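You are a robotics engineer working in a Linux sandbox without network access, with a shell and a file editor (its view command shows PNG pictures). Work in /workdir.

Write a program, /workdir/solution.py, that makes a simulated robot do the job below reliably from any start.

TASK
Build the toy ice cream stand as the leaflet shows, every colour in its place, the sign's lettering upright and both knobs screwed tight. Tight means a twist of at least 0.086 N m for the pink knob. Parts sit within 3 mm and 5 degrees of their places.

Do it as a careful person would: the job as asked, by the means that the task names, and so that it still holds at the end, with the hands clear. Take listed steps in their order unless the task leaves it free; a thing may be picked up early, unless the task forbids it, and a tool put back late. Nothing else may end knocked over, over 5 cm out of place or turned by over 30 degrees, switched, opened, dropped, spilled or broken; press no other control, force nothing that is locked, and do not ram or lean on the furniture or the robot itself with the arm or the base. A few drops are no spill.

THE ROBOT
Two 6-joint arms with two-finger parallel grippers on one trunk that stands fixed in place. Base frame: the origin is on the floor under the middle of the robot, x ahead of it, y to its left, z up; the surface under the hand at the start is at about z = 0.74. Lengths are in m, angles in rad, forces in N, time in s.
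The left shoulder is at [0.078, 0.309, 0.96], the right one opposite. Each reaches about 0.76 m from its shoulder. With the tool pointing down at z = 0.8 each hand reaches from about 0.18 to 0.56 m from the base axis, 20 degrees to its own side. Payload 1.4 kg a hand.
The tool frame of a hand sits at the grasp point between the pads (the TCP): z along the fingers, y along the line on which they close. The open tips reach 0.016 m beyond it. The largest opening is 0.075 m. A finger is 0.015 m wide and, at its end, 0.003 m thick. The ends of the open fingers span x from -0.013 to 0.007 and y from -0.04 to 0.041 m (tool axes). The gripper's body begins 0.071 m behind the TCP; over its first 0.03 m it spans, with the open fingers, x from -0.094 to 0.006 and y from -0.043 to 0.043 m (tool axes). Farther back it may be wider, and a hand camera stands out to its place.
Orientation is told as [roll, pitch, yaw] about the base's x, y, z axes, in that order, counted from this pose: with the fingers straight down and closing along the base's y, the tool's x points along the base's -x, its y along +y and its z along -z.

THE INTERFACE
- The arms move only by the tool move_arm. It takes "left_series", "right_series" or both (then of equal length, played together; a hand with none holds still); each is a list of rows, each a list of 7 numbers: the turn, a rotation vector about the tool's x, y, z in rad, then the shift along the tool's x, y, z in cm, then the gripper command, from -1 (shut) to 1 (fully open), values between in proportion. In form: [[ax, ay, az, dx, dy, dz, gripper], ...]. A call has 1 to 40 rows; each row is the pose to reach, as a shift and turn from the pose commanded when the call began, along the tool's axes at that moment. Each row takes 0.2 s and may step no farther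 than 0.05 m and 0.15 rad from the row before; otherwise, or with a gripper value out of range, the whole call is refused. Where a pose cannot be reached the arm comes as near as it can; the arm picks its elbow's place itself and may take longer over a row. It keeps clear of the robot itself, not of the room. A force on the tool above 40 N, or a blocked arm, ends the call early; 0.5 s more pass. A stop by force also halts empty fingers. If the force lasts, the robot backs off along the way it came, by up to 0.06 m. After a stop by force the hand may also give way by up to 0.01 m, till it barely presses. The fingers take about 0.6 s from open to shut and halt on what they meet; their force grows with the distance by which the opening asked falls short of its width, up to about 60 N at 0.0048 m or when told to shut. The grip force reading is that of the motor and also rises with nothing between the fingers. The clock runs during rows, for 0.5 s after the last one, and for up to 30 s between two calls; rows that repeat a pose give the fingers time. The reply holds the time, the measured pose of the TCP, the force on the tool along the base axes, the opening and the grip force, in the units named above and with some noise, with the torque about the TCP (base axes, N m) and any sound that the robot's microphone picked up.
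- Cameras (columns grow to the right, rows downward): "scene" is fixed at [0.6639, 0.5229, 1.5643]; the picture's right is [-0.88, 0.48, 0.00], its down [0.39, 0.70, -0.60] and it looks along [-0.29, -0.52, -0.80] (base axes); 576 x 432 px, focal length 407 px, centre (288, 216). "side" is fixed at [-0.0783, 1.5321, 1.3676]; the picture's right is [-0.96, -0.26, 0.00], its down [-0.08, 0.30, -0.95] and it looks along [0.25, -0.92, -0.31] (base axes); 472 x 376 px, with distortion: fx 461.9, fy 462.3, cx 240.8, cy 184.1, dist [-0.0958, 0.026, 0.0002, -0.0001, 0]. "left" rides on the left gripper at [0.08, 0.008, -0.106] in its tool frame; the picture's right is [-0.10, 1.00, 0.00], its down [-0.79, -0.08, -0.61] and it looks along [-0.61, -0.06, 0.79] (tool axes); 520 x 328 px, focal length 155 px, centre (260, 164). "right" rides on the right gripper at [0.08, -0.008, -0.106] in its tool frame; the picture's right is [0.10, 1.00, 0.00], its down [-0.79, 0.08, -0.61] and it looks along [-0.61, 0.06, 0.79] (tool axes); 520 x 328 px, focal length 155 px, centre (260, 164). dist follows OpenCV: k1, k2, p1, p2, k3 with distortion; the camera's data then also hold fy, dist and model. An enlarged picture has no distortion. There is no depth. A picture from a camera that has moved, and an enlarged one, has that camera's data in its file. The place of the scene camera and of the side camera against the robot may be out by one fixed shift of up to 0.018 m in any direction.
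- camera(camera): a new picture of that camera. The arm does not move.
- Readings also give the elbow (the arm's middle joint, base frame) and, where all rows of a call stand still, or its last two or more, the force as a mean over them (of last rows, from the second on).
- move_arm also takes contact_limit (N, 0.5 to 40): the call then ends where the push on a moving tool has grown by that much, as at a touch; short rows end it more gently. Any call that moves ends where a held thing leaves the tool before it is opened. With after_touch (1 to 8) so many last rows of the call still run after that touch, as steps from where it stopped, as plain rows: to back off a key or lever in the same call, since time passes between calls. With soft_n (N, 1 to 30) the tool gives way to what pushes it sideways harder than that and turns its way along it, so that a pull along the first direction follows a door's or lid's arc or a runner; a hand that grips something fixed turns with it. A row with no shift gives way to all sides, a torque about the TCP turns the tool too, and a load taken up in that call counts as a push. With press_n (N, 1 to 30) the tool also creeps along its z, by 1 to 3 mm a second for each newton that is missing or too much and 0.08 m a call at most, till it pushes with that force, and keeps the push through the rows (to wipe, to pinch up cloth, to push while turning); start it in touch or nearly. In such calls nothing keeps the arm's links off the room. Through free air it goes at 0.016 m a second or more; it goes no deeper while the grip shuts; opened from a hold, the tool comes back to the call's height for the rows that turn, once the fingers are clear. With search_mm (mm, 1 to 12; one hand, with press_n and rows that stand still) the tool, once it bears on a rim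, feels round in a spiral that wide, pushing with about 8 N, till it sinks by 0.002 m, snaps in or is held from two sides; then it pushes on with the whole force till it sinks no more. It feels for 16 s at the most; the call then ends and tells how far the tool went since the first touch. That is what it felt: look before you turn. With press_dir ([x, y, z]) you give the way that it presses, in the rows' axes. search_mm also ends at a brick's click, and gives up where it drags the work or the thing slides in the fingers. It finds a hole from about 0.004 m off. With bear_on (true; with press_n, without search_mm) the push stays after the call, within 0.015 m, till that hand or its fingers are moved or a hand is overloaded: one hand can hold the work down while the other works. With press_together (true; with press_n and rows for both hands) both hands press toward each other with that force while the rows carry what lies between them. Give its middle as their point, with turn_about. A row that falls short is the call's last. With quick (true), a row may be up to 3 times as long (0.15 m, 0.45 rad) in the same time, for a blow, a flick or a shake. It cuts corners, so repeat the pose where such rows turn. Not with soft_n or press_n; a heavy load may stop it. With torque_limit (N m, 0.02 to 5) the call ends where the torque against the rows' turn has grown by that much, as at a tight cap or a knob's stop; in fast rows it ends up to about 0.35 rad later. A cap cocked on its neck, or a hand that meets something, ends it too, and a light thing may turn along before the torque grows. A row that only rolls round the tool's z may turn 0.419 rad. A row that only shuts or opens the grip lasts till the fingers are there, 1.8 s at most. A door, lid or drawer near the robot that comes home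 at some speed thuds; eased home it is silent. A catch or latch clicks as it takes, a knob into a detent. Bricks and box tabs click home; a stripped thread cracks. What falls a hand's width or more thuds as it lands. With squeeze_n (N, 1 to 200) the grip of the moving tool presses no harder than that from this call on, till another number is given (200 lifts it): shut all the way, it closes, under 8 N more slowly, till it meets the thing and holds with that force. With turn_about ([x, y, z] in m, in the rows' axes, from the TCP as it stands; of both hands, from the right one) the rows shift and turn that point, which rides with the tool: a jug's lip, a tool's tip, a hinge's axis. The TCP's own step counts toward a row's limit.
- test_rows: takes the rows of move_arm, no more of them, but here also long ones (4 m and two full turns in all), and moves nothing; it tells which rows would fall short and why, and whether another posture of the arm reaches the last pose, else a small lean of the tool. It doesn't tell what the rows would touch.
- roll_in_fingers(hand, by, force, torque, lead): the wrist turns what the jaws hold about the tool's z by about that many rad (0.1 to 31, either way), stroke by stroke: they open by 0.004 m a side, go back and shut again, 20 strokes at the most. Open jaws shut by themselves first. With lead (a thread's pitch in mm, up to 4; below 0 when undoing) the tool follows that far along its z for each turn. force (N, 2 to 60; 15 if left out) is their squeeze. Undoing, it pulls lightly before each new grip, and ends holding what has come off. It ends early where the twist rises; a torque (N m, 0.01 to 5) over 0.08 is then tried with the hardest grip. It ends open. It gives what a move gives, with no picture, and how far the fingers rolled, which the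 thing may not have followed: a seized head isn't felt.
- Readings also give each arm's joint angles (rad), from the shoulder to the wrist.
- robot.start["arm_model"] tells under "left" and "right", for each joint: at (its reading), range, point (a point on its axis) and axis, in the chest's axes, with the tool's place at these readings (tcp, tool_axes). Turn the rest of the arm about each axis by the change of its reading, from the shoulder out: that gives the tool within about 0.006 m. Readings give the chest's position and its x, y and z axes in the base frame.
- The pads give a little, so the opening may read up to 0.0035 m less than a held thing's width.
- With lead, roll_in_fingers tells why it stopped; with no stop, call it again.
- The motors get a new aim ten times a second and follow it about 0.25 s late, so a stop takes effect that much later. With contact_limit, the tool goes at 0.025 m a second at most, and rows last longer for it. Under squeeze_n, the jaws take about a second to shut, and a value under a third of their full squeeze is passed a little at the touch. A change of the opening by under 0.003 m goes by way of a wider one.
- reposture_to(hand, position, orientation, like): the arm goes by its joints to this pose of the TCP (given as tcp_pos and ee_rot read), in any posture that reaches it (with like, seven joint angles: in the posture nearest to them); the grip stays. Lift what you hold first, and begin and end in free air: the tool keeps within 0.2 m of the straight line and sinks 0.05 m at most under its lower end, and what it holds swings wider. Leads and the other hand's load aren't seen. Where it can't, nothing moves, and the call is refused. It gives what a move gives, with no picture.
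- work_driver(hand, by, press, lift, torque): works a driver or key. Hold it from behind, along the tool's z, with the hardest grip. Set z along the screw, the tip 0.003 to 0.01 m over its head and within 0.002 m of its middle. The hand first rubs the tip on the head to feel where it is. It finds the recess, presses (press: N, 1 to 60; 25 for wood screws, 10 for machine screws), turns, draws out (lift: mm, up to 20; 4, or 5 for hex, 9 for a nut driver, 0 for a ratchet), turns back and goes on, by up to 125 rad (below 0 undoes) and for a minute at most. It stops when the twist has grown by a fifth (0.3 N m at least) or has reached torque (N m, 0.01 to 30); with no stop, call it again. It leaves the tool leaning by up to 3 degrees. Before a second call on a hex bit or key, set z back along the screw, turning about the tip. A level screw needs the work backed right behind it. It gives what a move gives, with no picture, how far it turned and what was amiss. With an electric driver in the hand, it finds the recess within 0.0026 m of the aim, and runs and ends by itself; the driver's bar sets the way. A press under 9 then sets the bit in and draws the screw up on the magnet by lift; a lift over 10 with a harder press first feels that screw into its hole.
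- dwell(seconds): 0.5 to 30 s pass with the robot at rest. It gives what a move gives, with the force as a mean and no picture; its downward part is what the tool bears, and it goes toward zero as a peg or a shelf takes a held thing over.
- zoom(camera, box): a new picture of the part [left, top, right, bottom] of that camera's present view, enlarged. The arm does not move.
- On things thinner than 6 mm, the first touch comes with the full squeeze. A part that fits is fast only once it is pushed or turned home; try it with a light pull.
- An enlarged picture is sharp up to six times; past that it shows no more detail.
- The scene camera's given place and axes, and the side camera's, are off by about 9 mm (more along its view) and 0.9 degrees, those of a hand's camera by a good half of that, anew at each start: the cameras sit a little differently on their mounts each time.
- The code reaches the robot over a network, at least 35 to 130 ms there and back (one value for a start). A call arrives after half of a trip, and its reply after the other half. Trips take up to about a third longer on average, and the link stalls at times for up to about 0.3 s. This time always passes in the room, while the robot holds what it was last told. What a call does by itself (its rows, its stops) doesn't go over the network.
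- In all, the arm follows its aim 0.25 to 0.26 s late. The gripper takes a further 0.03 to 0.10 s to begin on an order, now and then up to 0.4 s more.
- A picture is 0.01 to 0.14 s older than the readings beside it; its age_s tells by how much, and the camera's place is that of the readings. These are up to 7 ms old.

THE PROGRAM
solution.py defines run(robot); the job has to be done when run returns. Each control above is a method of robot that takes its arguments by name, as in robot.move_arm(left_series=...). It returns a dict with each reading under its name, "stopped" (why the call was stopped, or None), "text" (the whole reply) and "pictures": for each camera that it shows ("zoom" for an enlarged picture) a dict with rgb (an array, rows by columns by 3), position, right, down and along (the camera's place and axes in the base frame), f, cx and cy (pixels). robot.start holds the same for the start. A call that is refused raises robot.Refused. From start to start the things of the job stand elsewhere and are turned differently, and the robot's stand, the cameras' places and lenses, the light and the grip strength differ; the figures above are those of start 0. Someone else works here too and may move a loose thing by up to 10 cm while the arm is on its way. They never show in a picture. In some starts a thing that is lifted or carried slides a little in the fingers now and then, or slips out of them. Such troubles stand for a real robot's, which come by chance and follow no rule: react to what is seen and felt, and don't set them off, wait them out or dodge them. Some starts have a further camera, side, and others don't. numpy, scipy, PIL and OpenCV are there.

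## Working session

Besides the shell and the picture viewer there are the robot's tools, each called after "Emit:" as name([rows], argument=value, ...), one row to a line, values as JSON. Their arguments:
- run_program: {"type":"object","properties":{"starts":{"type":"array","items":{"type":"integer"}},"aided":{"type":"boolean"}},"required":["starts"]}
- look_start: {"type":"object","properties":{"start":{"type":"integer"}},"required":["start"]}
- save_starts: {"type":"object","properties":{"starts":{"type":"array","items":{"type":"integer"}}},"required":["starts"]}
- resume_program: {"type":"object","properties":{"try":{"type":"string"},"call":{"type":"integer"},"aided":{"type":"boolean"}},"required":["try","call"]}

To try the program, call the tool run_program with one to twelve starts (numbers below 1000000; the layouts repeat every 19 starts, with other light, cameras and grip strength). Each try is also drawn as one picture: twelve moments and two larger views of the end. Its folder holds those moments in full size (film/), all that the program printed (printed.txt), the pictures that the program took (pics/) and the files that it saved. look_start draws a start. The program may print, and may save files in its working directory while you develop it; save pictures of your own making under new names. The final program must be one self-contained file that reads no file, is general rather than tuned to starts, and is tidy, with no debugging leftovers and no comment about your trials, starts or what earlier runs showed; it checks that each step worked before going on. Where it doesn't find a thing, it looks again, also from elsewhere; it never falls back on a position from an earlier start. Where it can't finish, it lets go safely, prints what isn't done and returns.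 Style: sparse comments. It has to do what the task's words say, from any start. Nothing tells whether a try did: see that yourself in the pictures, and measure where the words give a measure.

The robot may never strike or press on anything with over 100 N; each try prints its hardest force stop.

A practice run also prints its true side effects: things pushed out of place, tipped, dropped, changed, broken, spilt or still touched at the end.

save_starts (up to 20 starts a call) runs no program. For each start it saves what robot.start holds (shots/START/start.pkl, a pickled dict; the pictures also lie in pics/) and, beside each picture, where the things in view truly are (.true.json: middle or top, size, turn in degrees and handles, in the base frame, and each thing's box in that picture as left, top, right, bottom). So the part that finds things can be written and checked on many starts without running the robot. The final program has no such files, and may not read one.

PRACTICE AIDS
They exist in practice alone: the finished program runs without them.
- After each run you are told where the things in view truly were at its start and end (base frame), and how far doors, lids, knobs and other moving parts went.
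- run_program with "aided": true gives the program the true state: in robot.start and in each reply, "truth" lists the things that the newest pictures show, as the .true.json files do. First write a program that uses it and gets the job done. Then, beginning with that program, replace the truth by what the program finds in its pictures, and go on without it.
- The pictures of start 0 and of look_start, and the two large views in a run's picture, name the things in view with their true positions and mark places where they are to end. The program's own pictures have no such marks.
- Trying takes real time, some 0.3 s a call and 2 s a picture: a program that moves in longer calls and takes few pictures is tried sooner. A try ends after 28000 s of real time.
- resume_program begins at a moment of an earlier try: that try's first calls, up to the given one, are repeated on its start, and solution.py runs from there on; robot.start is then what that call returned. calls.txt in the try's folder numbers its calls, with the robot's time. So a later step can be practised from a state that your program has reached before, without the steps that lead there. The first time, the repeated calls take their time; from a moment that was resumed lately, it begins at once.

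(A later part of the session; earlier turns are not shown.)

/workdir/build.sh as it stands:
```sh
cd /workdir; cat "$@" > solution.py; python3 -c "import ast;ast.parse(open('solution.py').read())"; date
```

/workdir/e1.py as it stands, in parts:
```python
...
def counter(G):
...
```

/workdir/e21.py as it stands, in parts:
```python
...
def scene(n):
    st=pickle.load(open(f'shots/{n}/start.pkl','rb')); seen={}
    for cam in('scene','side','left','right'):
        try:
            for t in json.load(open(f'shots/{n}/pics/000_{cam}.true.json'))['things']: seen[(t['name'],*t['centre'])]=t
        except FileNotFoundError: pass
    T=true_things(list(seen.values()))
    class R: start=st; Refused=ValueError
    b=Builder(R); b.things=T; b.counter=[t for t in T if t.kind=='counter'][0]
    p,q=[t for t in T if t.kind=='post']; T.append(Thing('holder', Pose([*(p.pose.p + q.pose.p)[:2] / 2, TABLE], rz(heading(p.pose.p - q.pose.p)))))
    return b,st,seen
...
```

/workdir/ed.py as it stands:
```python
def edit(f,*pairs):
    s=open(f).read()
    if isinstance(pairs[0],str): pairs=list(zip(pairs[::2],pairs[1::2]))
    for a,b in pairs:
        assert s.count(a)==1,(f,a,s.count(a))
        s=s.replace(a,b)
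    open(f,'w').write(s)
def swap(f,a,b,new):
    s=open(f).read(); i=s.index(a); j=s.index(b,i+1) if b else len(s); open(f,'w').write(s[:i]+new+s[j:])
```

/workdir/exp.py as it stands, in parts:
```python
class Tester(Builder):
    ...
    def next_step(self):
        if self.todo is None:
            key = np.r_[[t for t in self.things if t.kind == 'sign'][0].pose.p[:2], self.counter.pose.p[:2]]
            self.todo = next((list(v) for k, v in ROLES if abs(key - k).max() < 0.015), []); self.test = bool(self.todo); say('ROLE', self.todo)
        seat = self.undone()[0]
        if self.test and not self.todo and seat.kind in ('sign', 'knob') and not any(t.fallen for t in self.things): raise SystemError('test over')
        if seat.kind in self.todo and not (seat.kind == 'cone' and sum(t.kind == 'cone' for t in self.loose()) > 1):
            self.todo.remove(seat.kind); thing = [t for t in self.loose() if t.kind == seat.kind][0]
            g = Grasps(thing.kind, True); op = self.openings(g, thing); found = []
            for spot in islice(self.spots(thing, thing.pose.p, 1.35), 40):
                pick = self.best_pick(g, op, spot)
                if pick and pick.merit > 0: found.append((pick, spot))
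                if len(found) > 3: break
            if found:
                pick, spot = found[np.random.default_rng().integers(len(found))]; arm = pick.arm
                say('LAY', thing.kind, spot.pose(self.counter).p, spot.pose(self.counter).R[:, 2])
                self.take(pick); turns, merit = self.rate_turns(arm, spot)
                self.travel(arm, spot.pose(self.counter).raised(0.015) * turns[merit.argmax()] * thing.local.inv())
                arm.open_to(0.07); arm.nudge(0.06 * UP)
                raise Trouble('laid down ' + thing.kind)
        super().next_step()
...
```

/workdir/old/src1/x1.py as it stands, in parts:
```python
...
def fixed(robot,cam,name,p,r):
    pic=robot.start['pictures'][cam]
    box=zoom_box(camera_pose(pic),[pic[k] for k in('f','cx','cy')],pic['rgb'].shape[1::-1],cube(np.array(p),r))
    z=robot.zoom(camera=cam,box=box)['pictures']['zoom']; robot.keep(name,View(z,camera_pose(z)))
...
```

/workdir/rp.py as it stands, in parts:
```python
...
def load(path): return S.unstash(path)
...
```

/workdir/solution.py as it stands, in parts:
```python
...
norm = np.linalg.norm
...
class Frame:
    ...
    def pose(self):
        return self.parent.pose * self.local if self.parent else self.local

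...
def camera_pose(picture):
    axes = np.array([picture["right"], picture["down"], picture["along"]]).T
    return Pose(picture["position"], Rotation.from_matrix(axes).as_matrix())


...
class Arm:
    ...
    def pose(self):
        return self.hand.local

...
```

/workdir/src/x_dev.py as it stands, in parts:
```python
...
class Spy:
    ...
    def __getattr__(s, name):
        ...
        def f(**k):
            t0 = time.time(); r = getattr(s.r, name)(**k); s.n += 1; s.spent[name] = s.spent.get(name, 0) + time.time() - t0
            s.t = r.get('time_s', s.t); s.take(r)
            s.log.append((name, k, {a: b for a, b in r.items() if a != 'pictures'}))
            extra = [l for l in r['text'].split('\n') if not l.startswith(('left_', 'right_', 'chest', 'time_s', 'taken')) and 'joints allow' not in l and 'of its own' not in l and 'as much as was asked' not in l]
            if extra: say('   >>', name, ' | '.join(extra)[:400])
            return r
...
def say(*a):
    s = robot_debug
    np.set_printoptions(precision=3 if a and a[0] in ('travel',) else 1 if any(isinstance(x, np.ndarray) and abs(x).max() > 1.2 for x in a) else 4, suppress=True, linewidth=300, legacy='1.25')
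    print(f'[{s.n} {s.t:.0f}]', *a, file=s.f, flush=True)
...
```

```bash
cd /workdir && python3 - <<'E'
import pickle
from ed import *
from e21 import scene
P={n:pickle.load(open(f'shots/{n}/start.pkl','rb'))['pictures']['scene']['position'] for n in (2016,2021,2,7)}
print(P,[scene(n)[0].counter.pose.p for n in (2016,2021)])
swap('exp.py','            key = np.r_','        seat = self.undone','''            key = self.fixed[0].first['position']
            self.todo = next((v.split() for k, v in ROLES if norm(np.subtract(key, k)) < 0.001), []); self.test = bool(self.todo); say('ROLE', self.todo)
''')
s=open('exp.py').read(); open('exp.py','w').write(f'ROLES=[({[float(x) for x in P[2016]]},"cone swirl toffee post"),({[float(x) for x in P[2021]]},"pink purple cherry")]\n'+s)
E
head -3 exp.py; bash build.sh src/[a-w]_*.py src/x_dev.py exp.py; python3 -m pyflakes solution.py 2>/dev/null | head; pkill -f e15.py; cat o1.txt o2.txt | grep -vE "^(0|9|12|14|13|17|16|8|1|2|7|10):"; OMP_NUM_THREADS=1 timeout 400 python3 e15.py 16
```

```text
{2016: array([ 0.7576, -0.7241,  1.4014]), 2021: array([0.7491, 0.4385, 1.4596]), 2: array([0.6384, 0.4495, 1.5267]), 7: array([ 0.7868, -0.3963,  1.5869])} [array([ 0.403, -0.058,  0.74 ]), array([ 0.411, -0.085,  0.74 ])]
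ROLES=[([0.7576, -0.7241, 1.4014],"cone swirl toffee post"),([0.7491, 0.4385, 1.4596],"pink purple cherry")]
class Tester(Builder):
    todo = None
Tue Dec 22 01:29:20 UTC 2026
3:  con:r20(4.8) con:l20(4.8) con:r20(4.8) pin:r20(4.2) yel:l20(4.2) blu:r20(4.2) bro:r20(4.2) gre:l20(4.2) pur:l25(3.9) swi:l20(2.6) che:r25(2.9) tof:r0(3.1) pos:r30(3.9) pos:r30(4.4) sig:l40(3.4) kno:l30(3.4) turn:l40/135 kno:r25(3.6) turn:r20/135 149s
4:  con:r20(4.8) con:l20(4.8) con:l30(4.3) pin:r20(4.2) yel:l20(4.2) blu:r25(3.8) bro:r20(4.2) gre:l20(4.1) pur:l35(3.6) swi:l20(2.6) che:r20(3.0) tof:r35(4.2) pos:r35(4.3) pos:r55(2.7) sig:l30(3.9) kno:l25(3.6) turn:l20/150 kno:l50(2.3) turn:l50/75 107s
11:  con:r20(4.8) con:l25(4.6) con:l25(4.6) pin:r20(4.2) yel:l30(3.8) blu:r35(3.4) bro:r20(4.2) gre:r25(4.0) pur:l30(3.8) swi:r25(2.4) che:r25(2.8) tof:r40(4.0) pos:r20(4.0) pos:r40(3.8) sig:r30(3.9) kno:r25(3.6) turn:r20/150 kno:l30(3.4) turn:l45/127 129s
15:  con:l20(4.8) con:r25(4.6) con:l40(4.2) pin:r20(4.2) yel:l20(4.2) blu:r20(4.2) bro:r20(4.2) gre:l20(4.2) pur:l30(3.8) swi:l20(2.6) che:r10(3.1) tof:r30(4.3) pos:r30(3.9) pos:r30(4.4) sig:r35(3.6) kno:l35(3.3) turn:l35/112 kno:l0>RELAY[0.37 0.12](3.0) kno:r25(3.6) turn:r20/150 141s
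16:  con:l20(4.8) con:r20(4.8) con:l40(4.0) pin:r20(4.2) yel:l20(4.2) blu:r20(4.2) bro:r25(4.0) gre:l20(4.2) pur:l20(4.2) swi:l25(2.4) che:l50(0.8) tof:r20(4.7) pos:r55(2.7) pos:r35(3.6) sig:r50(2.5) kno:l30(3.4) turn:l40/127 kno:r30(3.4) turn:r40/127 120s
```

```bash
cd /workdir && ls runs | tail -3 && bash build.sh src/[a-w]_*.py src/x_dev.py exp.py && python3 -c "import solution; print('ok')" && tail -5 solution.py; ps aux | grep -c "e15"
```

```text
028_start50
028_start51
028_start55
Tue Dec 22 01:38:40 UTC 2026
ok
                raise Trouble('laid down ' + thing.kind)
        super().next_step()
@guarded
def run(robot):
    Tester(robot).build()
1
```

Emit:
run_program(starts=[2016,2021,2015,2019,2030,2024])

```text
start 2016: the program ran to its end; ended at 1450 s after 1210 calls; force stops 0; side effects: ices swirl on the floor; picture: runs/030_start2016/film.png
truly, at the start (base frame, m): toy ice cream counter middle [0.403, -0.058, 0.758], turned -87.0 degrees; toy cone middle [0.622, -0.095, 0.773], turned 149.0 degrees; pink toy scoop middle [0.359, -0.313, 0.762], turned -170.0 degrees; brown toy scoop middle [0.402, -0.437, 0.762], turned 62.0 degrees; toy cream swirl middle [0.497, 0.115, 0.757], turned 180.0 degrees; toy cone middle [0.534, -0.193, 0.773], turned -70.0 degrees; yellow toy scoop middle [0.569, 0.13, 0.762], turned 112.0 degrees; green toy scoop middle [0.265, 0.108, 0.762], turned -113.0 degrees; toy cherry middle [0.599, -0.235, 0.754], turned -89.0 degrees; toy cone middle [0.437, 0.187, 0.773], turned -53.0 degrees; blue toy scoop middle [0.612, -0.372, 0.762], turned -140.0 degrees; purple toy scoop middle [0.563, 0.207, 0.762], turned 111.0 degrees; toy toffee stick middle [0.266, -0.323, 0.759], turned -66.0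 degrees; green post middle [0.487, -0.27, 0.851], turned -88.0 degrees; green post middle [0.49, -0.326, 0.851], turned -88.0 degrees; ice cream sign middle [0.251, -0.107, 0.76], turned -97.0 degrees
truly, at the end (base frame, m): toy ice cream counter middle [0.403, -0.058, 0.758], turned -87.0 degrees; toy cone middle [0.379, -0.129, 0.791], turned 91.0 degrees; pink toy scoop middle [0.371, 0.011, 0.836], turned -148.0 degrees; brown toy scoop middle [0.371, 0.011, 0.87], turned 84.0 degrees; toy cream swirl middle [0.192, -0.221, 0.017], turned 127.0 degrees; toy cone middle [0.375, -0.06, 0.791], turned -145.0 degrees; yellow toy scoop middle [0.375, -0.059, 0.836], turned 123.0 degrees; green toy scoop middle [0.375, -0.06, 0.87], turned -127.0 degrees; toy cherry middle [0.599, -0.235, 0.754], turned -89.0 degrees; toy cone middle [0.372, 0.011, 0.791], turned -88.0 degrees; blue toy scoop middle [0.379, -0.129, 0.836], turned -76.0 degrees; purple toy scoop middle [0.379, -0.129, 0.87], turned -43.0 degrees; toy toffee stick middle [0.266, -0.323, 0.759], turned -66.0 degrees; green post middle [0.487, -0.27, 0.851], turned -88.0 degrees; green post middle [0.49, -0.326, 0.851], turned -88.0 degrees; ice cream sign middle [0.251, -0.107, 0.76], turned -97.0 degrees
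Trouble: the cone is not where it was
Trouble: laid down swirl
Trouble: the swirl does not go in
Trouble: the fingers missed the swirl
Trouble: the swirl was not found
Trouble: the swirl was not found
Trouble: the swirl was not found
Trouble: the swirl is not where it was
Trouble: the swirl was not found
Trouble: the swirl was not found
Trouble: the swirl was not found
Trouble: the swirl was not found
Trouble: the swirl was not found
Not done: swirl, cherry, toffee, post, post, sign, knob, knob.

start 2021: the program ran to its end; ended at 2509 s after 1561 calls; force stops 1, the hardest at 40 N; side effects: none; picture: runs/030_start2021/film.png
truly, at the start (base frame, m): toy ice cream counter middle [0.411, -0.085, 0.758], turned -95.0 degrees; toy cone middle [0.284, 0.148, 0.773], turned -29.0 degrees; pink toy scoop middle [0.354, -0.462, 0.762], turned 80.0 degrees; brown toy scoop middle [0.439, -0.461, 0.762], turned -94.0 degrees; toy cream swirl middle [0.572, 0.09, 0.757], turned 120.0 degrees; toy cone middle [0.624, -0.094, 0.773], turned 30.0 degrees; yellow toy scoop middle [0.475, 0.147, 0.762], turned 15.0 degrees; green toy scoop middle [0.385, 0.15, 0.762], turned -56.0 degrees; toy cherry middle [0.265, -0.296, 0.754], turned -7.0 degrees; toy cone middle [0.256, 0.281, 0.773], turned 35.0 degrees; blue toy scoop middle [0.45, -0.298, 0.762], turned -16.0 degrees; purple toy scoop middle [0.353, 0.265, 0.762], turned 145.0 degrees; toy toffee stick middle [0.351, -0.323, 0.759], turned 168.0 degrees; green post middle [0.583, -0.231, 0.851], turned -63.0 degrees; green post middle [0.609, -0.281, 0.851], turned -63.0 degrees; ice cream sign middle [0.255, -0.101, 0.76], turned -92.0 degrees
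truly, at the end (base frame, m): toy ice cream counter middle [0.411, -0.085, 0.758], turned -95.0 degrees; toy cone middle [0.39, -0.013, 0.791], turned -75.0 degrees; pink toy scoop middle [0.39, -0.012, 0.836], turned 169.0 degrees; brown toy scoop middle [0.39, -0.012, 0.87], turned 169.0 degrees; toy cream swirl middle [0.39, -0.012, 0.899], turned 26.0 degrees; toy cone middle [0.376, -0.152, 0.791], turned -32.0 degrees; yellow toy scoop middle [0.382, -0.082, 0.836], turned -5.0 degrees; green toy scoop middle [0.382, -0.083, 0.87], turned -46.0 degrees; toy cherry middle [0.312, -0.03, 0.753], turned 1.0 degrees; toy cone middle [0.383, -0.083, 0.791], turned -53.0 degrees; blue toy scoop middle [0.376, -0.152, 0.836], turned 6.0 degrees; purple toy scoop middle [0.376, -0.152, 0.87], turned 91.0 degrees; toy toffee stick middle [0.351, -0.323, 0.759], turned 168.0 degrees; green post middle [0.583, -0.231, 0.851], turned -63.0 degrees; green post middle [0.609, -0.281, 0.851], turned -63.0 degrees; ice cream sign middle [0.255, -0.101, 0.76], turned -92.0 degrees
Trouble: laid down pink
Trouble: laid down purple
Trouble: laid down cherry
Trouble: the cherry does not go in
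Trouble: the cherry does not show in the fingers
Trouble: the cherry does not go in
Trouble: the cherry does not go in
Trouble: the cherry does not go in
Trouble: the cherry does not go in
Trouble: the cherry does not go in
Trouble: the cherry does not go in
Trouble: the cherry does not go in
Not done: cherry, toffee, post, post, sign, knob, knob.

start 2015: the program ran to its end; ended at 1627 s after 903 calls; force stops 0; side effects: none; picture: runs/030_start2015/film.png
truly, at the start (base frame, m): toy ice cream counter middle [0.449, -0.05, 0.758], turned -90.0 degrees; toy cone middle [0.368, 0.177, 0.773], turned -147.0 degrees; pink toy scoop middle [0.438, -0.396, 0.762], turned 90.0 degrees; brown toy scoop middle [0.365, -0.283, 0.762], turned 63.0 degrees; toy cream swirl middle [0.594, -0.024, 0.757], turned 119.0 degrees; toy cone middle [0.654, -0.05, 0.773], turned -95.0 degrees; yellow toy scoop middle [0.581, 0.153, 0.762], turned -110.0 degrees; green toy scoop middle [0.333, 0.098, 0.762], turned 87.0 degrees; toy cherry middle [0.462, -0.338, 0.754], turned -76.0 degrees; toy cone middle [0.543, 0.336, 0.773], turned -52.0 degrees; blue toy scoop middle [0.457, -0.267, 0.762], turned 171.0 degrees; purple toy scoop middle [0.458, 0.222, 0.762], turned 151.0 degrees; toy toffee stick middle [0.282, -0.283, 0.759], turned 73.0 degrees; green post middle [0.578, -0.213, 0.851], turned -98.0 degrees; green post middle [0.57, -0.268, 0.851], turned -98.0 degrees; ice cream sign middle [0.3, -0.077, 0.76], turned -85.0 degrees
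truly, at the end (base frame, m): toy ice cream counter middle [0.449, -0.05, 0.758], turned -91.0 degrees; toy cone middle [0.421, -0.05, 0.791], turned -158.0 degrees; pink toy scoop middle [0.421, 0.02, 0.836], turned -136.0 degrees; brown toy scoop middle [0.421, 0.021, 0.87], turned 53.0 degrees; toy cream swirl middle [0.421, 0.021, 0.899], turned 164.0 degrees; toy cone middle [0.421, -0.12, 0.791], turned -123.0 degrees; yellow toy scoop middle [0.421, -0.051, 0.836], turned 161.0 degrees; green toy scoop middle [0.421, -0.05, 0.87], turned 81.0 degrees; toy cherry middle [0.421, -0.05, 0.895], turned -174.0 degrees; toy cone middle [0.421, 0.02, 0.791], turned -149.0 degrees; blue toy scoop middle [0.421, -0.12, 0.836], turned 169.0 degrees; purple toy scoop middle [0.421, -0.12, 0.87], turned 136.0 degrees; toy toffee stick middle [0.421, -0.12, 0.901], turned -122.0 degrees; green post middle [0.495, 0.068, 0.864], turned -92.0 degrees; green post middle [0.493, -0.169, 0.864], turned -92.0 degrees; ice cream sign middle [0.494, -0.051, 0.938], turned -91.0 degrees
Trouble: the fingers did not get to the swirl
Trouble: the post is not where it was
The stand is built and both knobs are tight.

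start 2019: the program ran to its end; ended at 1684 s after 843 calls; force stops 0; side effects: none; picture: runs/030_start2019/film.png
truly, at the start (base frame, m): toy ice cream counter middle [0.47, -0.08, 0.758], turned -90.0 degrees; toy cone middle [0.669, 0.031, 0.773], turned 11.0 degrees; pink toy scoop middle [0.419, -0.291, 0.762], turned -42.0 degrees; brown toy scoop middle [0.438, -0.385, 0.762], turned 11.0 degrees; toy cream swirl middle [0.672, -0.082, 0.757], turned 86.0 degrees; toy cone middle [0.544, -0.474, 0.773], turned -135.0 degrees; yellow toy scoop middle [0.364, 0.113, 0.762], turned -177.0 degrees; green toy scoop middle [0.647, 0.112, 0.762], turned 107.0 degrees; toy cherry middle [0.326, -0.3, 0.754], turned 174.0 degrees; toy cone middle [0.511, 0.197, 0.773], turned 140.0 degrees; blue toy scoop middle [0.378, -0.462, 0.762], turned -56.0 degrees; purple toy scoop middle [0.349, 0.294, 0.762], turned -134.0 degrees; toy toffee stick middle [0.621, -0.048, 0.759], turned 106.0 degrees; green post middle [0.549, -0.265, 0.851], turned -75.0 degrees; green post middle [0.564, -0.319, 0.851], turned -75.0 degrees; ice cream sign middle [0.348, -0.064, 0.76], turned -88.0 degrees
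truly, at the end (base frame, m): toy ice cream counter middle [0.47, -0.08, 0.758], turned -90.0 degrees; toy cone middle [0.442, -0.15, 0.791], turned 38.0 degrees; pink toy scoop middle [0.443, -0.011, 0.836], turned -126.0 degrees; brown toy scoop middle [0.443, -0.01, 0.87], turned 79.0 degrees; toy cream swirl middle [0.444, -0.01, 0.899], turned 17.0 degrees; toy cone middle [0.442, -0.01, 0.791], turned -142.0 degrees; yellow toy scoop middle [0.442, -0.081, 0.836], turned 106.0 degrees; green toy scoop middle [0.442, -0.081, 0.87], turned 11.0 degrees; toy cherry middle [0.442, -0.081, 0.895], turned 68.0 degrees; toy cone middle [0.442, -0.081, 0.791], turned 0.0 degrees; blue toy scoop middle [0.442, -0.151, 0.836], turned -71.0 degrees; purple toy scoop middle [0.443, -0.151, 0.87], turned -145.0 degrees; toy toffee stick middle [0.443, -0.151, 0.901], turned 123.0 degrees; green post middle [0.515, -0.198, 0.864], turned -93.0 degrees; green post middle [0.515, 0.038, 0.864], turned -92.0 degrees; ice cream sign middle [0.515, -0.08, 0.938], turned -90.0 degrees
The stand is built and both knobs are tight.

start 2030: the program ran to its end; ended at 1368 s after 1184 calls; force stops 0; side effects: ices post1 on the floor; picture: runs/030_start2030/film.png
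truly, at the start (base frame, m): toy ice cream counter middle [0.458, 0.01, 0.758], turned -90.0 degrees; toy cone middle [0.649, 0.053, 0.773], turned 138.0 degrees; pink toy scoop middle [0.309, -0.347, 0.762], turned 39.0 degrees; brown toy scoop middle [0.429, -0.248, 0.762], turned 98.0 degrees; toy cream swirl middle [0.633, 0.271, 0.757], turned -23.0 degrees; toy cone middle [0.514, -0.283, 0.773], turned 94.0 degrees; yellow toy scoop middle [0.481, 0.461, 0.762], turned -115.0 degrees; green toy scoop middle [0.408, 0.227, 0.762], turned -92.0 degrees; toy cherry middle [0.653, -0.026, 0.754], turned -127.0 degrees; toy cone middle [0.489, 0.356, 0.773], turned 42.0 degrees; blue toy scoop middle [0.447, -0.181, 0.762], turned 179.0 degrees; purple toy scoop middle [0.321, 0.279, 0.762], turned -104.0 degrees; toy toffee stick middle [0.31, -0.215, 0.759], turned 145.0 degrees; green post middle [0.599, -0.115, 0.851], turned -106.0 degrees; green post middle [0.583, -0.169, 0.851], turned -106.0 degrees; ice cream sign middle [0.347, 0.014, 0.76], turned -96.0 degrees
truly, at the end (base frame, m): toy ice cream counter middle [0.458, 0.01, 0.758], turned -90.0 degrees; toy cone middle [0.431, -0.06, 0.791], turned 47.0 degrees; pink toy scoop middle [0.431, 0.081, 0.836], turned -18.0 degrees; brown toy scoop middle [0.431, 0.081, 0.87], turned -170.0 degrees; toy cream swirl middle [0.431, 0.081, 0.899], turned 8.0 degrees; toy cone middle [0.43, 0.08, 0.791], turned 85.0 degrees; yellow toy scoop middle [0.43, 0.01, 0.836], turned 178.0 degrees; green toy scoop middle [0.431, 0.01, 0.87], turned -99.0 degrees; toy cherry middle [0.431, 0.01, 0.895], turned 151.0 degrees; toy cone middle [0.43, 0.01, 0.791], turned -48.0 degrees; blue toy scoop middle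 [0.431, -0.061, 0.836], turned 16.0 degrees; purple toy scoop middle [0.431, -0.061, 0.87], turned -119.0 degrees; toy toffee stick middle [0.43, -0.061, 0.901], turned -80.0 degrees; green post middle [0.503, 0.129, 0.864], turned 1.0 degrees; green post middle [0.384, -0.177, 0.009], turned -101.0 degrees; ice cream sign middle [0.347, 0.014, 0.76], turned -96.0 degrees
Trouble: the post did not stay where it was set
Trouble: the fingers did not get to the toffee
Trouble: the post was not found
Trouble: the post was not found
Trouble: the post was not found
Trouble: the post was not found
Trouble: the post was not found
Trouble: the post was not found
Trouble: the post was not found
Trouble: the post was not found
Not done: post, sign, knob, knob.

start 2024: the program ran to its end; ended at 1536 s after 787 calls; force stops 0; side effects: none; picture: runs/030_start2024/film.png
truly, at the start (base frame, m): toy ice cream counter middle [0.469, 0.055, 0.758], turned 6.0 degrees; toy cone middle [0.344, 0.183, 0.773], turned 40.0 degrees; pink toy scoop middle [0.454, -0.198, 0.762], turned -163.0 degrees; brown toy scoop middle [0.277, -0.233, 0.762], turned 122.0 degrees; toy cream swirl middle [0.456, 0.298, 0.757], turned -177.0 degrees; toy cone middle [0.263, -0.312, 0.773], turned 155.0 degrees; yellow toy scoop middle [0.523, 0.197, 0.762], turned 29.0 degrees; green toy scoop middle [0.31, 0.26, 0.762], turned -75.0 degrees; toy cherry middle [0.287, -0.149, 0.754], turned 100.0 degrees; toy cone middle [0.392, 0.47, 0.773], turned -3.0 degrees; blue toy scoop middle [0.596, -0.27, 0.762], turned -108.0 degrees; purple toy scoop middle [0.44, 0.209, 0.762], turned -165.0 degrees; toy toffee stick middle [0.372, -0.127, 0.759], turned -162.0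 degrees; green post middle [0.549, -0.118, 0.851], turned -74.0 degrees; green post middle [0.565, -0.171, 0.851], turned -74.0 degrees; ice cream sign middle [0.25, 0.054, 0.76], turned -90.0 degrees
truly, at the end (base frame, m): toy ice cream counter middle [0.469, 0.055, 0.758], turned 6.0 degrees; toy cone middle [0.402, 0.021, 0.791], turned -142.0 degrees; pink toy scoop middle [0.402, 0.021, 0.836], turned -159.0 degrees; brown toy scoop middle [0.402, 0.021, 0.87], turned -71.0 degrees; toy cream swirl middle [0.402, 0.021, 0.899], turned 15.0 degrees; toy cone middle [0.541, 0.034, 0.791], turned 110.0 degrees; yellow toy scoop middle [0.472, 0.026, 0.836], turned -11.0 degrees; green toy scoop middle [0.472, 0.026, 0.87], turned -114.0 degrees; toy cherry middle [0.472, 0.026, 0.895], turned -137.0 degrees; toy cone middle [0.472, 0.027, 0.791], turned 4.0 degrees; blue toy scoop middle [0.542, 0.034, 0.836], turned -57.0 degrees; purple toy scoop middle [0.542, 0.033, 0.87], turned -91.0 degrees; toy toffee stick middle [0.542, 0.033, 0.901], turned -95.0 degrees; green post middle [0.347, 0.088, 0.864], turned -86.0 degrees; green post middle [0.582, 0.111, 0.864], turned -86.0 degrees; ice cream sign middle [0.465, 0.1, 0.938], turned 6.0 degrees
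The stand is built and both knobs are tight.
```

```bash
cd /workdir; for r in 2015 2019 2024 2030 2016 2021; do echo "=== $r"; grep -E "trunk|TROUBLE|real |ease out|slid|shut in|RELAY|LAY|>>|stage" runs/030_start$r/dbg.txt | cut -c1-170 | head -24; done
```

```text
=== 2015
[10 6] trunk [0.92, 0.92, 0.92, 0.92, 0.92] [ 0.0048 -0.0026  0.    ] 0.005606972490514472
[115 121] shut in knob [ 0.6749 -0.1183  0.7398] -inf 1
[115 121] choose knob right 1.0 tilt 40 grip [ 0.  0. 18.] lean 0.00 RELAY [ 0.6 -0.4  0.7]
[378 687] TROUBLE the fingers did not get to the swirl
[512 928] TROUBLE the post is not where it was
[607 1056]   stage [-0.1  0.1 26.5 -3.8  3.7  0.9] [ 2.1  0.9 -1.5]
[608 1057]   stage [  0.7  -0.   14.1   2.7 -10.7   0.1] [ 4.6  1.  -0.3]
[731 1330]    >> move_arm stopped in row 7 (left hand): the torque grew by the amount asked; the commanded pose is now the measured one
[738 1338]    >> move_arm stopped in row 3 (left hand): the torque grew by the amount asked; the commanded pose is now the measured one
[860 1609]    >> move_arm stopped in row 3 (right hand): the torque grew by the amount asked; the commanded pose is now the measured one
[867 1615]    >> move_arm stopped in row 3 (right hand): the torque grew by the amount asked; the commanded pose is now the measured one
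[903 1623] real 3974 s cpu 821 {'move_arm': 1958, 'zoom': 561}
=== 2019
[10 4] trunk [0.88, 0.88, 0.88, 0.67, 0.88] [0.0153 0.027  0.    ] -0.007504142206990367
[527 1027]   stage [-0.   0.7 26.2 -0.2  1.  -1.3] [9.  0.1 0.1]
[528 1028]   stage [ 0.5  0.4 13.3 -0.2  2.2 -1.3] [1.1 0.3 0. ]
[666 1329]    >> move_arm stopped in row 23 (left hand): the torque grew by the amount asked; the commanded pose is now the measured one
[673 1338]    >> move_arm stopped in row 3 (left hand): the torque grew by the amount asked; the commanded pose is now the measured one
[798 1662]    >> move_arm stopped in row 6 (right hand): the torque grew by the amount asked; the commanded pose is now the measured one
[805 1670]    >> move_arm stopped in row 3 (right hand): the torque grew by the amount asked; the commanded pose is now the measured one
[843 1679] real 4160 s cpu 822 {'move_arm': 2157, 'zoom': 520}
=== 2024
[10 4] trunk [0.79, 0.79, 0.79, 0.55, 0.79] [ 0.0214 -0.0178  0.    ] 0.005077840576352762
[493 915]   stage [ 0.2 -1.5 27.6 -6.6 -1.2 -1.9] [ 0.9 -0.4 -1. ]
[494 916]   stage [ -0.2  -2.3  20.2 -20.4 -12.7   3.4] [ 0.5 -0.9  2.2]
[598 1199]    >> move_arm stopped in row 23 (left hand): the torque grew by the amount asked; the commanded pose is now the measured one
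[605 1207]    >> move_arm stopped in row 3 (left hand): the torque grew by the amount asked; the commanded pose is now the measured one
[624 1244]   slid 0.93 > 0.86 [ 1.5 -0.9 -1.  15.9 35.9 -1.1]
[742 1514]    >> move_arm stopped in row 19 (left hand): the torque grew by the amount asked; the commanded pose is now the measured one
[749 1523]    >> move_arm stopped in row 3 (left hand): the torque grew by the amount asked; the commanded pose is now the measured one
[787 1532] real 3685 s cpu 675 {'move_arm': 1941, 'zoom': 482}
=== 2030
[10 5] trunk [0.93, 0.93, 0.93, 0.93, 0.93] [-0.0025 -0.0026 -0.    ] -0.014700371215332074
[344 603] choose post right 3.8 tilt 40 grip [  0.   0. 140.] lean 0.00 RELAY [ 0.4 -0.2  0.7]
[374 644] choose post right 4.4 tilt 30 grip [  0.   0. 140.] lean 0.00 RELAY [ 0.2 -0.1  0.7]
[404 678] TROUBLE the post did not stay where it was set
[511 805] TROUBLE the fingers did not get to the toffee
[640 958] TROUBLE the post was not found
[718 1000] TROUBLE the post was not found
[797 1063] TROUBLE the post was not found
[857 1119]    >> move_arm heard: thud, thud
[874 1126] TROUBLE the post was not found
[950 1187] TROUBLE the post was not found
[1028 1247] TROUBLE the post was not found
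[1105 1308] TROUBLE the post was not found
[1184 1368] TROUBLE the post was not found
[1184 1368] real 3677 s cpu 974 {'move_arm': 982, 'zoom': 1092}
=== 2016
[10 6] trunk [0.84, 0.84, 0.84, 0.61, 0.84] [-0.0094 -0.0033  0.    ] 0.020769269704682333
[156 242] LAY cone [ 0.55   -0.21    0.7553] [0.     0.9757 0.219 ]
[159 266] TROUBLE the cone is not where it was
[346 625] LAY swirl [0.52   0.12   0.7537] [-0.     -0.9757  0.219 ]
[358 664] TROUBLE laid down swirl
[496 821] TROUBLE the swirl does not go in
[545 867]    >> move_arm heard: thud, thud
[545 867] TROUBLE the fingers missed the swirl
[622 953] TROUBLE the swirl was not found
[695 1015] TROUBLE the swirl was not found
[767 1076] TROUBLE the swirl was not found
[843 1172] TROUBLE the swirl is not where it was
[918 1210] TROUBLE the swirl was not found
[993 1271] TROUBLE the swirl was not found
[1066 1330] TROUBLE the swirl was not found
[1138 1390] TROUBLE the swirl was not found
[1210 1450] TROUBLE the swirl was not found
[1210 1450] real 4176 s cpu 1329 {'move_arm': 992, 'zoom': 1170}
=== 2021
[10 6] trunk [0.93, 0.93, 0.92, 0.93, 0.92] [-0.0057  0.0038  0.    ] 0.00287112772272815
[185 276] LAY pink [ 0.28   -0.36    0.7618] [-0.     -0.9757  0.219 ]
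[196 310] TROUBLE laid down pink
[276 352] choose pink right 0.1 tilt 90 grip [-3.5 -0.5 17. ] lean 0.00 RELAY [ 0.3 -0.4  0.8]
[425 664] LAY purple [0.34   0.27   0.7618] [ 0.4879 -0.845   0.219 ]
[437 702] TROUBLE laid down purple
[566 879] LAY cherry [ 0.25   -0.3     0.7516] [-0.     -0.9757  0.219 ]
[579 924] TROUBLE laid down cherry
[723 1099] TROUBLE the cherry does not go in
[789 1176] TROUBLE the cherry does not show in the fingers
[795 1215]   slid 0.38 > 0.24 [ -1.9  -3.1  -0.8   5.2 -51.   -6.2]
[919 1416] TROUBLE the cherry does not go in
[1021 1581] TROUBLE the cherry does not go in
[1127 1771] TROUBLE the cherry does not go in
[1234 1980] TROUBLE the cherry does not go in
[1244 2001]   slid 0.85 > 0.83 [-0.2  0.1 -0.   8.4 12.2  3.9]
[1341 2138] TROUBLE the cherry does not go in
[1349 2148]   slid 0.70 > 0.68 [  0.4  -0.2  -0.2  12.6 -25.3  -6.3]
[1398 2191]   slid 0.77 > 0.74 [ 0.2 -0.1 -0.3 -1.3  5.5 -2.3]
[1443 2282] TROUBLE the cherry does not go in
[1547 2450]   slid 0.71 > 0.67 [ -0.1  -0.2  -0.  -11.6   2.7  -5. ]
[1549 2458] TROUBLE the cherry does not go in
[1561 2509]    >> move_arm stops so far: 1, the hardest at 40 N | stopped in row 2 (right hand): the force on the tool passed its limit at 40 N (the readings are from aft
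[1561 2509] real 6134 s cpu 1768 {'move_arm': 2506, 'zoom': 1207}
```

```bash
cd /workdir && awk -F'[][ ]' '($2>=340 && $2<=512)' runs/030_start2030/dbg.txt | grep -vE "register|final|hand off" | cut -c1-230 | head -70
```

```text
[340 600]   home [  1.3  -0.7  -1.   -2.4 -11.6   2.8] [ 2.9 -2.1  3.6]
[344 603]   look swirl:0.97[69, 56] green:0.96[55, 88] pink:0.95[29, 27] yellow:0.35[0, 0] brown:0.97[70, 76] cone:0.35[0, 0] cone:0.35[0, 0] hand [-0.3802  0.0295 -0.1907  0.2849 -0.0072 -0.3695]
[344 603]   confirm [  -0.1   -0.6   -0.6    1.6    0.4 1571. ]
[344 603] STASH m11 call 344
[344 603] choose post right 3.8 tilt 40 grip [  0.   0. 140.] lean 0.00 RELAY [ 0.4 -0.2  0.7]
[344 603] travel left 0.018 [array([0.346, 0.176, 0.998]), array([0.24, 0.42, 1.  ])]
[345 616] travel right 0.018 [array([ 0.565, -0.092,  0.925])]
[349 619]   look post:0.89[130, 137, 113] post:0.96[123, 107, 97] hand [-0.2  0.1  0.2  1.6  0.2  0.7]
[351 622]   look post:0.83[112] post:0.97[118] hand [ 1.  -0.8 -0.4 -0.8 -1.3 -0.2]
[352 625]   at grasp [ 0.6  2.   1.9  0.2 -6.   1.3]
[353 626]   width 0.0161 0.018
[354 627] travel right 0.018 [array([ 0.509, -0.145,  0.951]), array([ 0.391, -0.21 ,  0.909])]
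[359 631]   look post:0.93[95, 0, 137, 90] counter:0.91[158, 226, 120, 219] hand [ 0.1  2.3 -0.9  3.4  4.3  4.4]
[359 631] travel right 0.018 [array([ 0.376, -0.208,  0.911])]
[364 634]   look post:0.96[98, 0, 140, 96] counter:0.92[136, 210, 122, 222] hand [-0.1 -0.6  0.2 -0.9 -0.2 -3.4]
[368 638]   look post:0.97[99, 151, 106] counter:0.90[120, 99, 212] hand [ 0.1591  0.4154  0.2256  0.7719 -1.0473 -0.5539]
[368 638]   aim [  0.8  -0.6   8.3  -4.3  -4.2 -16.9]
[369 641]   down [  4.1   4.1   0.4   2.  -11.6   7.8] [-0.6 -0.8  2.7]
[369 641]   home [  4.1   4.1   0.4   2.  -11.6   7.8] [-0.6 -0.8  2.7]
[374 644]   look post:0.97[113, 155, 134] counter:0.91[130, 96, 211] hand [-0.1 -0.6 -0.2 -1.5  0.3 -2.7]
[374 644]   confirm [   2.7    3.4    0.2   -8.3    0.8 1592.4]
[374 644] STASH m12 call 374
[374 644] choose post right 4.4 tilt 30 grip [  0.   0. 140.] lean 0.00 RELAY [ 0.2 -0.1  0.7]
[374 644] travel right 0.018 [array([ 0.374, -0.15 ,  0.963]), array([ 0.555, -0.158,  0.933])]
[378 659]   look post:0.96[135, 134, 116] hand [-0.4227  0.3625 -0.4753  0.2507  0.8385 -0.412 ]
[380 661]   look post:0.89[135] hand [-0.1391  0.0027  0.0368  0.0142  0.2895 -0.0644]
[381 663]   at grasp [ 0.5  1.8  1.1  1.8 -2.9  5.5]
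[382 664]   width 0.0174 0.018
[383 666] travel right 0.018 [array([ 0.415, -0.148,  0.97 ]), array([ 0.242, -0.15 ,  0.91 ])]
[388 670]   look post:0.94[98, 30, 86, 75] hand [-0.5251 -0.1132 -0.2885 -1.0998 -0.2843 -0.6804]
[392 673]   look post:0.97[98, 93, 80] hand [-0.5  0.3  0.  -1.2  1.  -0.6]
[392 673]   aim [-1.7 -1.2  7.2 -6.8 -7.5 -5. ]
[393 676]   down [ 0.3  2.3 -0.4  0.9  1.8 13.7] [-2.3 -0.8  7.7]
[393 676]   home [ 0.3  2.3 -0.4  0.9  1.8 13.7] [-2.3 -0.8  7.7]
[398 678]   look post:0.16[117, 157, 103] hand [-0.6099 -0.5532 -0.7814  0.8815  1.0421  0.0081]
[398 678]   confirm [-1.6  1.6  4.1 -1.7  3.5 -6.8]
[401 678]   look post:0.14[117, 158, 97] hand [-0.4 -1.8 -0.7 -2.5 -1.1 -0.5]
[401 678]   confirm [ -4.    3.2   3.1 -12.4  -5.8  -3. ]
[404 678]   look post:0.13[105, 152, 94] hand [ 0.2 -1.6 -0.5 -1.7 -1.7 -0.2]
[404 678]   confirm [ -7.2   3.2  -0.4 -24.6 -14.7   3. ]
[404 678] TROUBLE the post did not stay where it was set
[404 678] travel right 0.018 [array([ 0.274, -0.288,  1.004]), array([ 0.24, -0.42,  1.  ])]
[433 685] counter 1.16 0.63 [0.4584 0.0096 0.74  ] -1.5634770048705091
[433 685] find post  0.06 [ 0.224  -0.1591  0.7457] lean 0.04
[433 685] travel left 0.018 [array([0.278, 0.332, 1.03 ])]
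[440 694] travel left 0.018 [array([0.345, 0.166, 1.03 ])]
[448 697] travel left 0.018 [array([0.451, 0.321, 1.03 ])]
[455 700] travel left 0.018 [array([0.24, 0.42, 1.  ])]
[456 704] travel right 0.018 [array([ 0.289, -0.324,  1.03 ])]
[464 706] travel right 0.018 [array([ 0.335, -0.139,  1.03 ])]
[472 709] travel right 0.018 [array([ 0.426, -0.283,  1.03 ])]
[480 713] travel right 0.018 [array([ 0.24, -0.42,  1.  ])]
[481 716] beliefs sig:4.7/48 pos:6.0/60 blu:1.5/69 pur:5.3/75 gre:5.6/60 pin:1.2/63 yel:0.8/51 bro:2.9/70 che:2.7/68 tof:3.5/34 kno:3.1/74 kno:3.0/73 con:0.0/0 con:0.0/0 con:0.0/0 swi:3.6/75
[481 716] find post  0.07 [ 0.2182 -0.1603  0.7489] lean 0.04
[481 716] find post fallen 0.21 [ 0.2508 -0.151   0.7457] lean 1.31
[481 716] find post  0.07 [ 0.2182 -0.1603  0.7489] lean 0.04
[481 716] STASH m13 call 481
[481 716] choose cherry right 1.0 tilt 45 grip [ 0.  0. 19.] lean 0.00  [0.4 0.  0.9]
[481 716] travel right 0.018 [array([ 0.476, -0.249,  0.909]), array([ 0.649, -0.034,  0.811])]
[485 751]   look cherry:0.94[40, 25, 0] hand [-0.6808 -0.4026  0.3413 -0.0541  0.5885  0.2901]
[487 753]   look cherry:0.93[42] hand [-0.0072 -0.1721  0.5618  0.3299 -0.2042 -0.1513]
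[488 755]   at grasp [ 0.9  0.2  2.3  1.1 -5.   0.2]
[489 756]   width 0.0262 0.028
[490 758] travel right 0.018 [array([ 0.512, -0.035,  0.903]), array([0.423, 0.014, 0.94 ])]
[495 764]   look cherry:0.89[29, 23, 39, 33] counter:0.88[14, 77, 25, 24] blue:0.92[39, 25, 0, 0] purple:0.97[89, 47, 73, 56] green:0.97[110, 56, 127, 74] pink:0.94[0, 13, 41, 17] yellow:0.94[8, 30, 20, 9] brown:0.98[25, 53, 75, 3
[499 775]   look cherry:0.93[45, 40, 32] counter:0.81[7, 22, 31] blue:0.87[20, 0, 0] purple:0.96[117, 73, 58] green:0.97[109, 124, 74] pink:0.92[0, 40, 17] yellow:0.86[0, 20, 12] brown:0.97[21, 72, 30] cone:0.35[0, 0, 0] cone:0.86
[499 775]   aim [-1.2  1.6 20.   0.4 -4.5 -2.8]
[500 783]   down [-0.8  2.2  0.7  4.9 -4.9  5.4] [1.5 2.8 0.5]
[501 784]   home [  1.5   2.3   0.1   6.  -15.1   5.2] [1.8 1.6 1.8]
[506 787]   look cherry:0.96[50, 67, 42] blue:0.93[53, 0, 0] purple:0.96[100, 88, 74] green:0.97[85, 84, 44] pink:0.93[0, 40, 17] yellow:0.96[25, 32, 18] brown:0.96[37, 76, 28] cone:0.81[17, 0, 0] cone:0.88[0, 15, 16] cone:0.35[0,
```

View /workdir/runs/030_start2030/film.png

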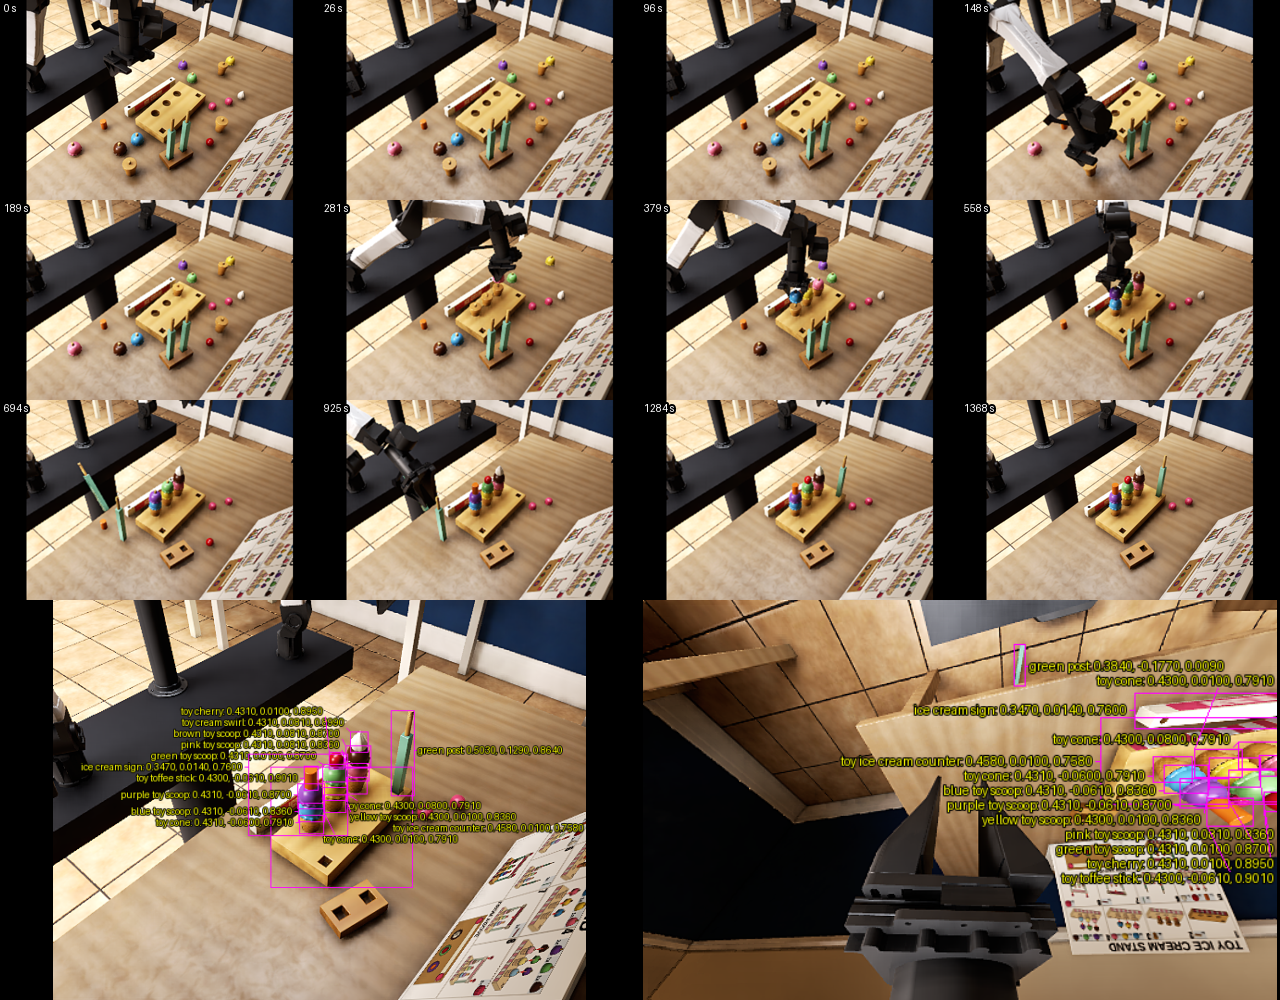

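```bash
cd /workdir && awk -F'[][ ]' '($2>=358 && $2<=546)' runs/030_start2016/dbg.txt | grep -vE "register|final|hand off|travel" | sed -E 's/(counter|blue|purple|green|pink|yellow|brown|cone):[0-9.]+\[[0-9, ]*\] //g' | cut -c1-190 | head -64
```

```text
[358 664] TROUBLE laid down swirl
[386 671] counter 0.50 0.61 [ 0.4021 -0.0901  0.74  ] -1.5175354127962564
[386 671] find swirl  0.26 [0.7319 0.1566 0.7399] lean 0.00
[435 703] beliefs sig:5.3/43 pos:3.9/64 pos:4.1/68 blu:1.2/66 pur:4.9/72 gre:4.4/69 pin:0.7/61 yel:0.7/70 bro:4.8/64 che:1.8/60 tof:3.7/61 kno:3.7/53 kno:2.9/52 con:0.0/0 con:0.0/0 con:0.0/0
[435 703] find swirl  0.36 [0.5079 0.0902 0.7406] lean 0.00
[435 703] STASH m12 call 435
[435 703] choose swirl left 2.8 tilt 20 grip [ 0.  0. 17.] lean 0.00  [ 0.4 -0.   0.9]
[439 720]   look swirl:0.75[43, 58, 62] hand [ 1.  -0.2 -1.2  3.1 -1.   4.4]
[441 723]   look swirl:0.81[48] hand [-0.1 -0.8 -0.2  2.6 -0.3 -0.5]
[442 725]   at grasp [-0.5 -0.7  1.4  2.4  1.3 -1.5]
[443 727]   width 0.0307 0.029
[449 733]   look swirl:0.95[48, 32, 33, 34] hand [ 1.   1.3  0.7 -5.5  2.1  0.6]
[452 740]   look swirl:0.89[66, 31] hand [ 0.8 -0.   0.   0.5  2.1 -1. ]
[452 740]   aim [-1.8 -0.1 16.  13.9 17.8 -4.3]
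[453 746]   down [  7.2  -7.5  14.  -35.5 -37.7   1.5] [1.1 0.  5.7]
[458 749]   look swirl:0.92[61, 34, 32] hand [ 0.4  0.2 -0.  -1.1  2.1 -0.4]
[458 749]   aim [ 1.6 -1.3 20.6 -4.8 -6.9  0.6]
[459 756]   down [  7.8  -6.9  14.  -29.  -34.2   1.9] [ 1.7 -2.6  8.5]
[464 759]   look swirl:0.94[60, 34, 32] hand [ 0.5  0.4  0.1 -0.5  1.3 -0. ]
[464 759]   aim [ 1.1 -1.3 20.  -1.2  2.9  0.9]
[465 767]   down [  9.6  -9.7  13.5 -40.3 -38.1   0.9] [ 1.4 -3.1  7.4]
[470 770]   look swirl:0.92[64, 33, 32] hand [ 0.6069  0.5026 -0.0156 -0.2142  0.721   0.4659]
[470 770]   aim [-1.7  0.  17.8  2.1  5.1  0.5]
[471 778]   down [  7.   -7.7  14.  -39.9 -39.8  -0.6] [ 2.2 -2.4  7.8]
[476 781]   look swirl:0.94[60, 34, 32] hand [ 0.1 -0.4 -0.  -0.3  1.5 -0.3]
[476 781]   aim [ 1.1 -2.8 20.1  0.4  1.2 -2.5]
[477 788]   down [  9.5  -8.3  13.8 -41.1 -40.3  -2.2] [ 1.4 -1.7  7.5]
[482 791]   look swirl:0.92[63, 33, 32] hand [ 0.5953  0.625  -0.1492  0.2671  1.0229  0.3022]
[482 791]   aim [ 0.7  0.  18.2  3.6  9.   5.1]
[483 800]   down [  6.5  -8.   13.4 -34.9 -37.9   0.2] [0.5 0.3 6.2]
[488 802]   look swirl:0.93[62, 33, 31] hand [-0.2763 -0.7536 -0.1584 -0.6022  0.8944 -0.6203]
[488 802]   aim [-1.  -2.1 19.   3.7 -1.4 -3.1]
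[489 809]   down [  8.1  -7.5  14.  -41.6 -39.2  -2.3] [ 1.7 -1.4  6.1]
[494 812]   look swirl:0.93[61, 33, 32] hand [0.7533 0.7398 0.1492 0.0272 0.4031 0.385 ]
[494 812]   aim [ 1.4  0.1 18.9  2.1  7.7  7.6]
[495 820]   down [ 11.2 -10.   13.8 -43.  -43.    1.9] [ 2.3 -3.   7. ]
[496 821] TROUBLE the swirl does not go in
[502 830]   look swirl:0.81[48, 29, 26, 37] hand [-0.3 -0.3  0.4 -1.6 -0.   4. ]
[506 833]   look swirl:0.83[59, 27, 38] hand [ 0.0275 -0.0783 -0.091  -0.0562 -0.0233  0.0067]
[506 833]   aim [ 0.1 -0.9  8.1 -5.4  0.8  1.7]
[507 836]   down [-1.3  1.7 -1.6  4.1 -1.5  3.3] [-0.1  0.6  3.1]
[507 836]   home [-1.3  1.7 -1.6  4.1 -1.5  3.3] [-0.1  0.6  3.1]
[512 838]   look swirl:0.80[67, 34, 66] hand [-0.7 -0.6  0.3 -0.5  1.5  0.6]
[512 838]   confirm [    2.1     2.5    -1.5    -3.3     0.6 -1570.5]
[537 845] counter 0.49 0.62 [ 0.4021 -0.0901  0.74  ] -1.517534253370543
[537 845] beliefs sig:1.9/25 pos:0.9/63 pos:0.9/69 blu:0.4/44 pur:1.0/47 gre:1.0/32 pin:0.0/0 yel:0.0/0 bro:1.0/27 che:0.8/68 tof:2.0/56 kno:0.9/53 kno:0.4/34 con:0.0/0 con:0.0/0 con:0.0/0 s
[537 845] STASH m13 call 537
[537 845] choose swirl right 2.6 tilt 20 grip [ 0.  0. 17.] lean 0.00  [ 0.4 -0.   0.9]
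[541 861]   look swirl:0.82[45, 39, 61] hand [-0.4 -0.7 -0.8 -1.5 -0.   0.2]
[543 864]   look knob:0.88[21] swirl:0.86[53] hand [ 0.0455 -0.0292  0.507   0.2237 -0.1826 -0.0108]
[544 866]   at grasp [ 0.3  1.5 -1.3  1.7 -0.3  3.4]
[545 867]    >> move_arm heard: thud, thud
[545 867]   width 0.0001 0.029
[545 867] TROUBLE the fingers missed the swirl
```

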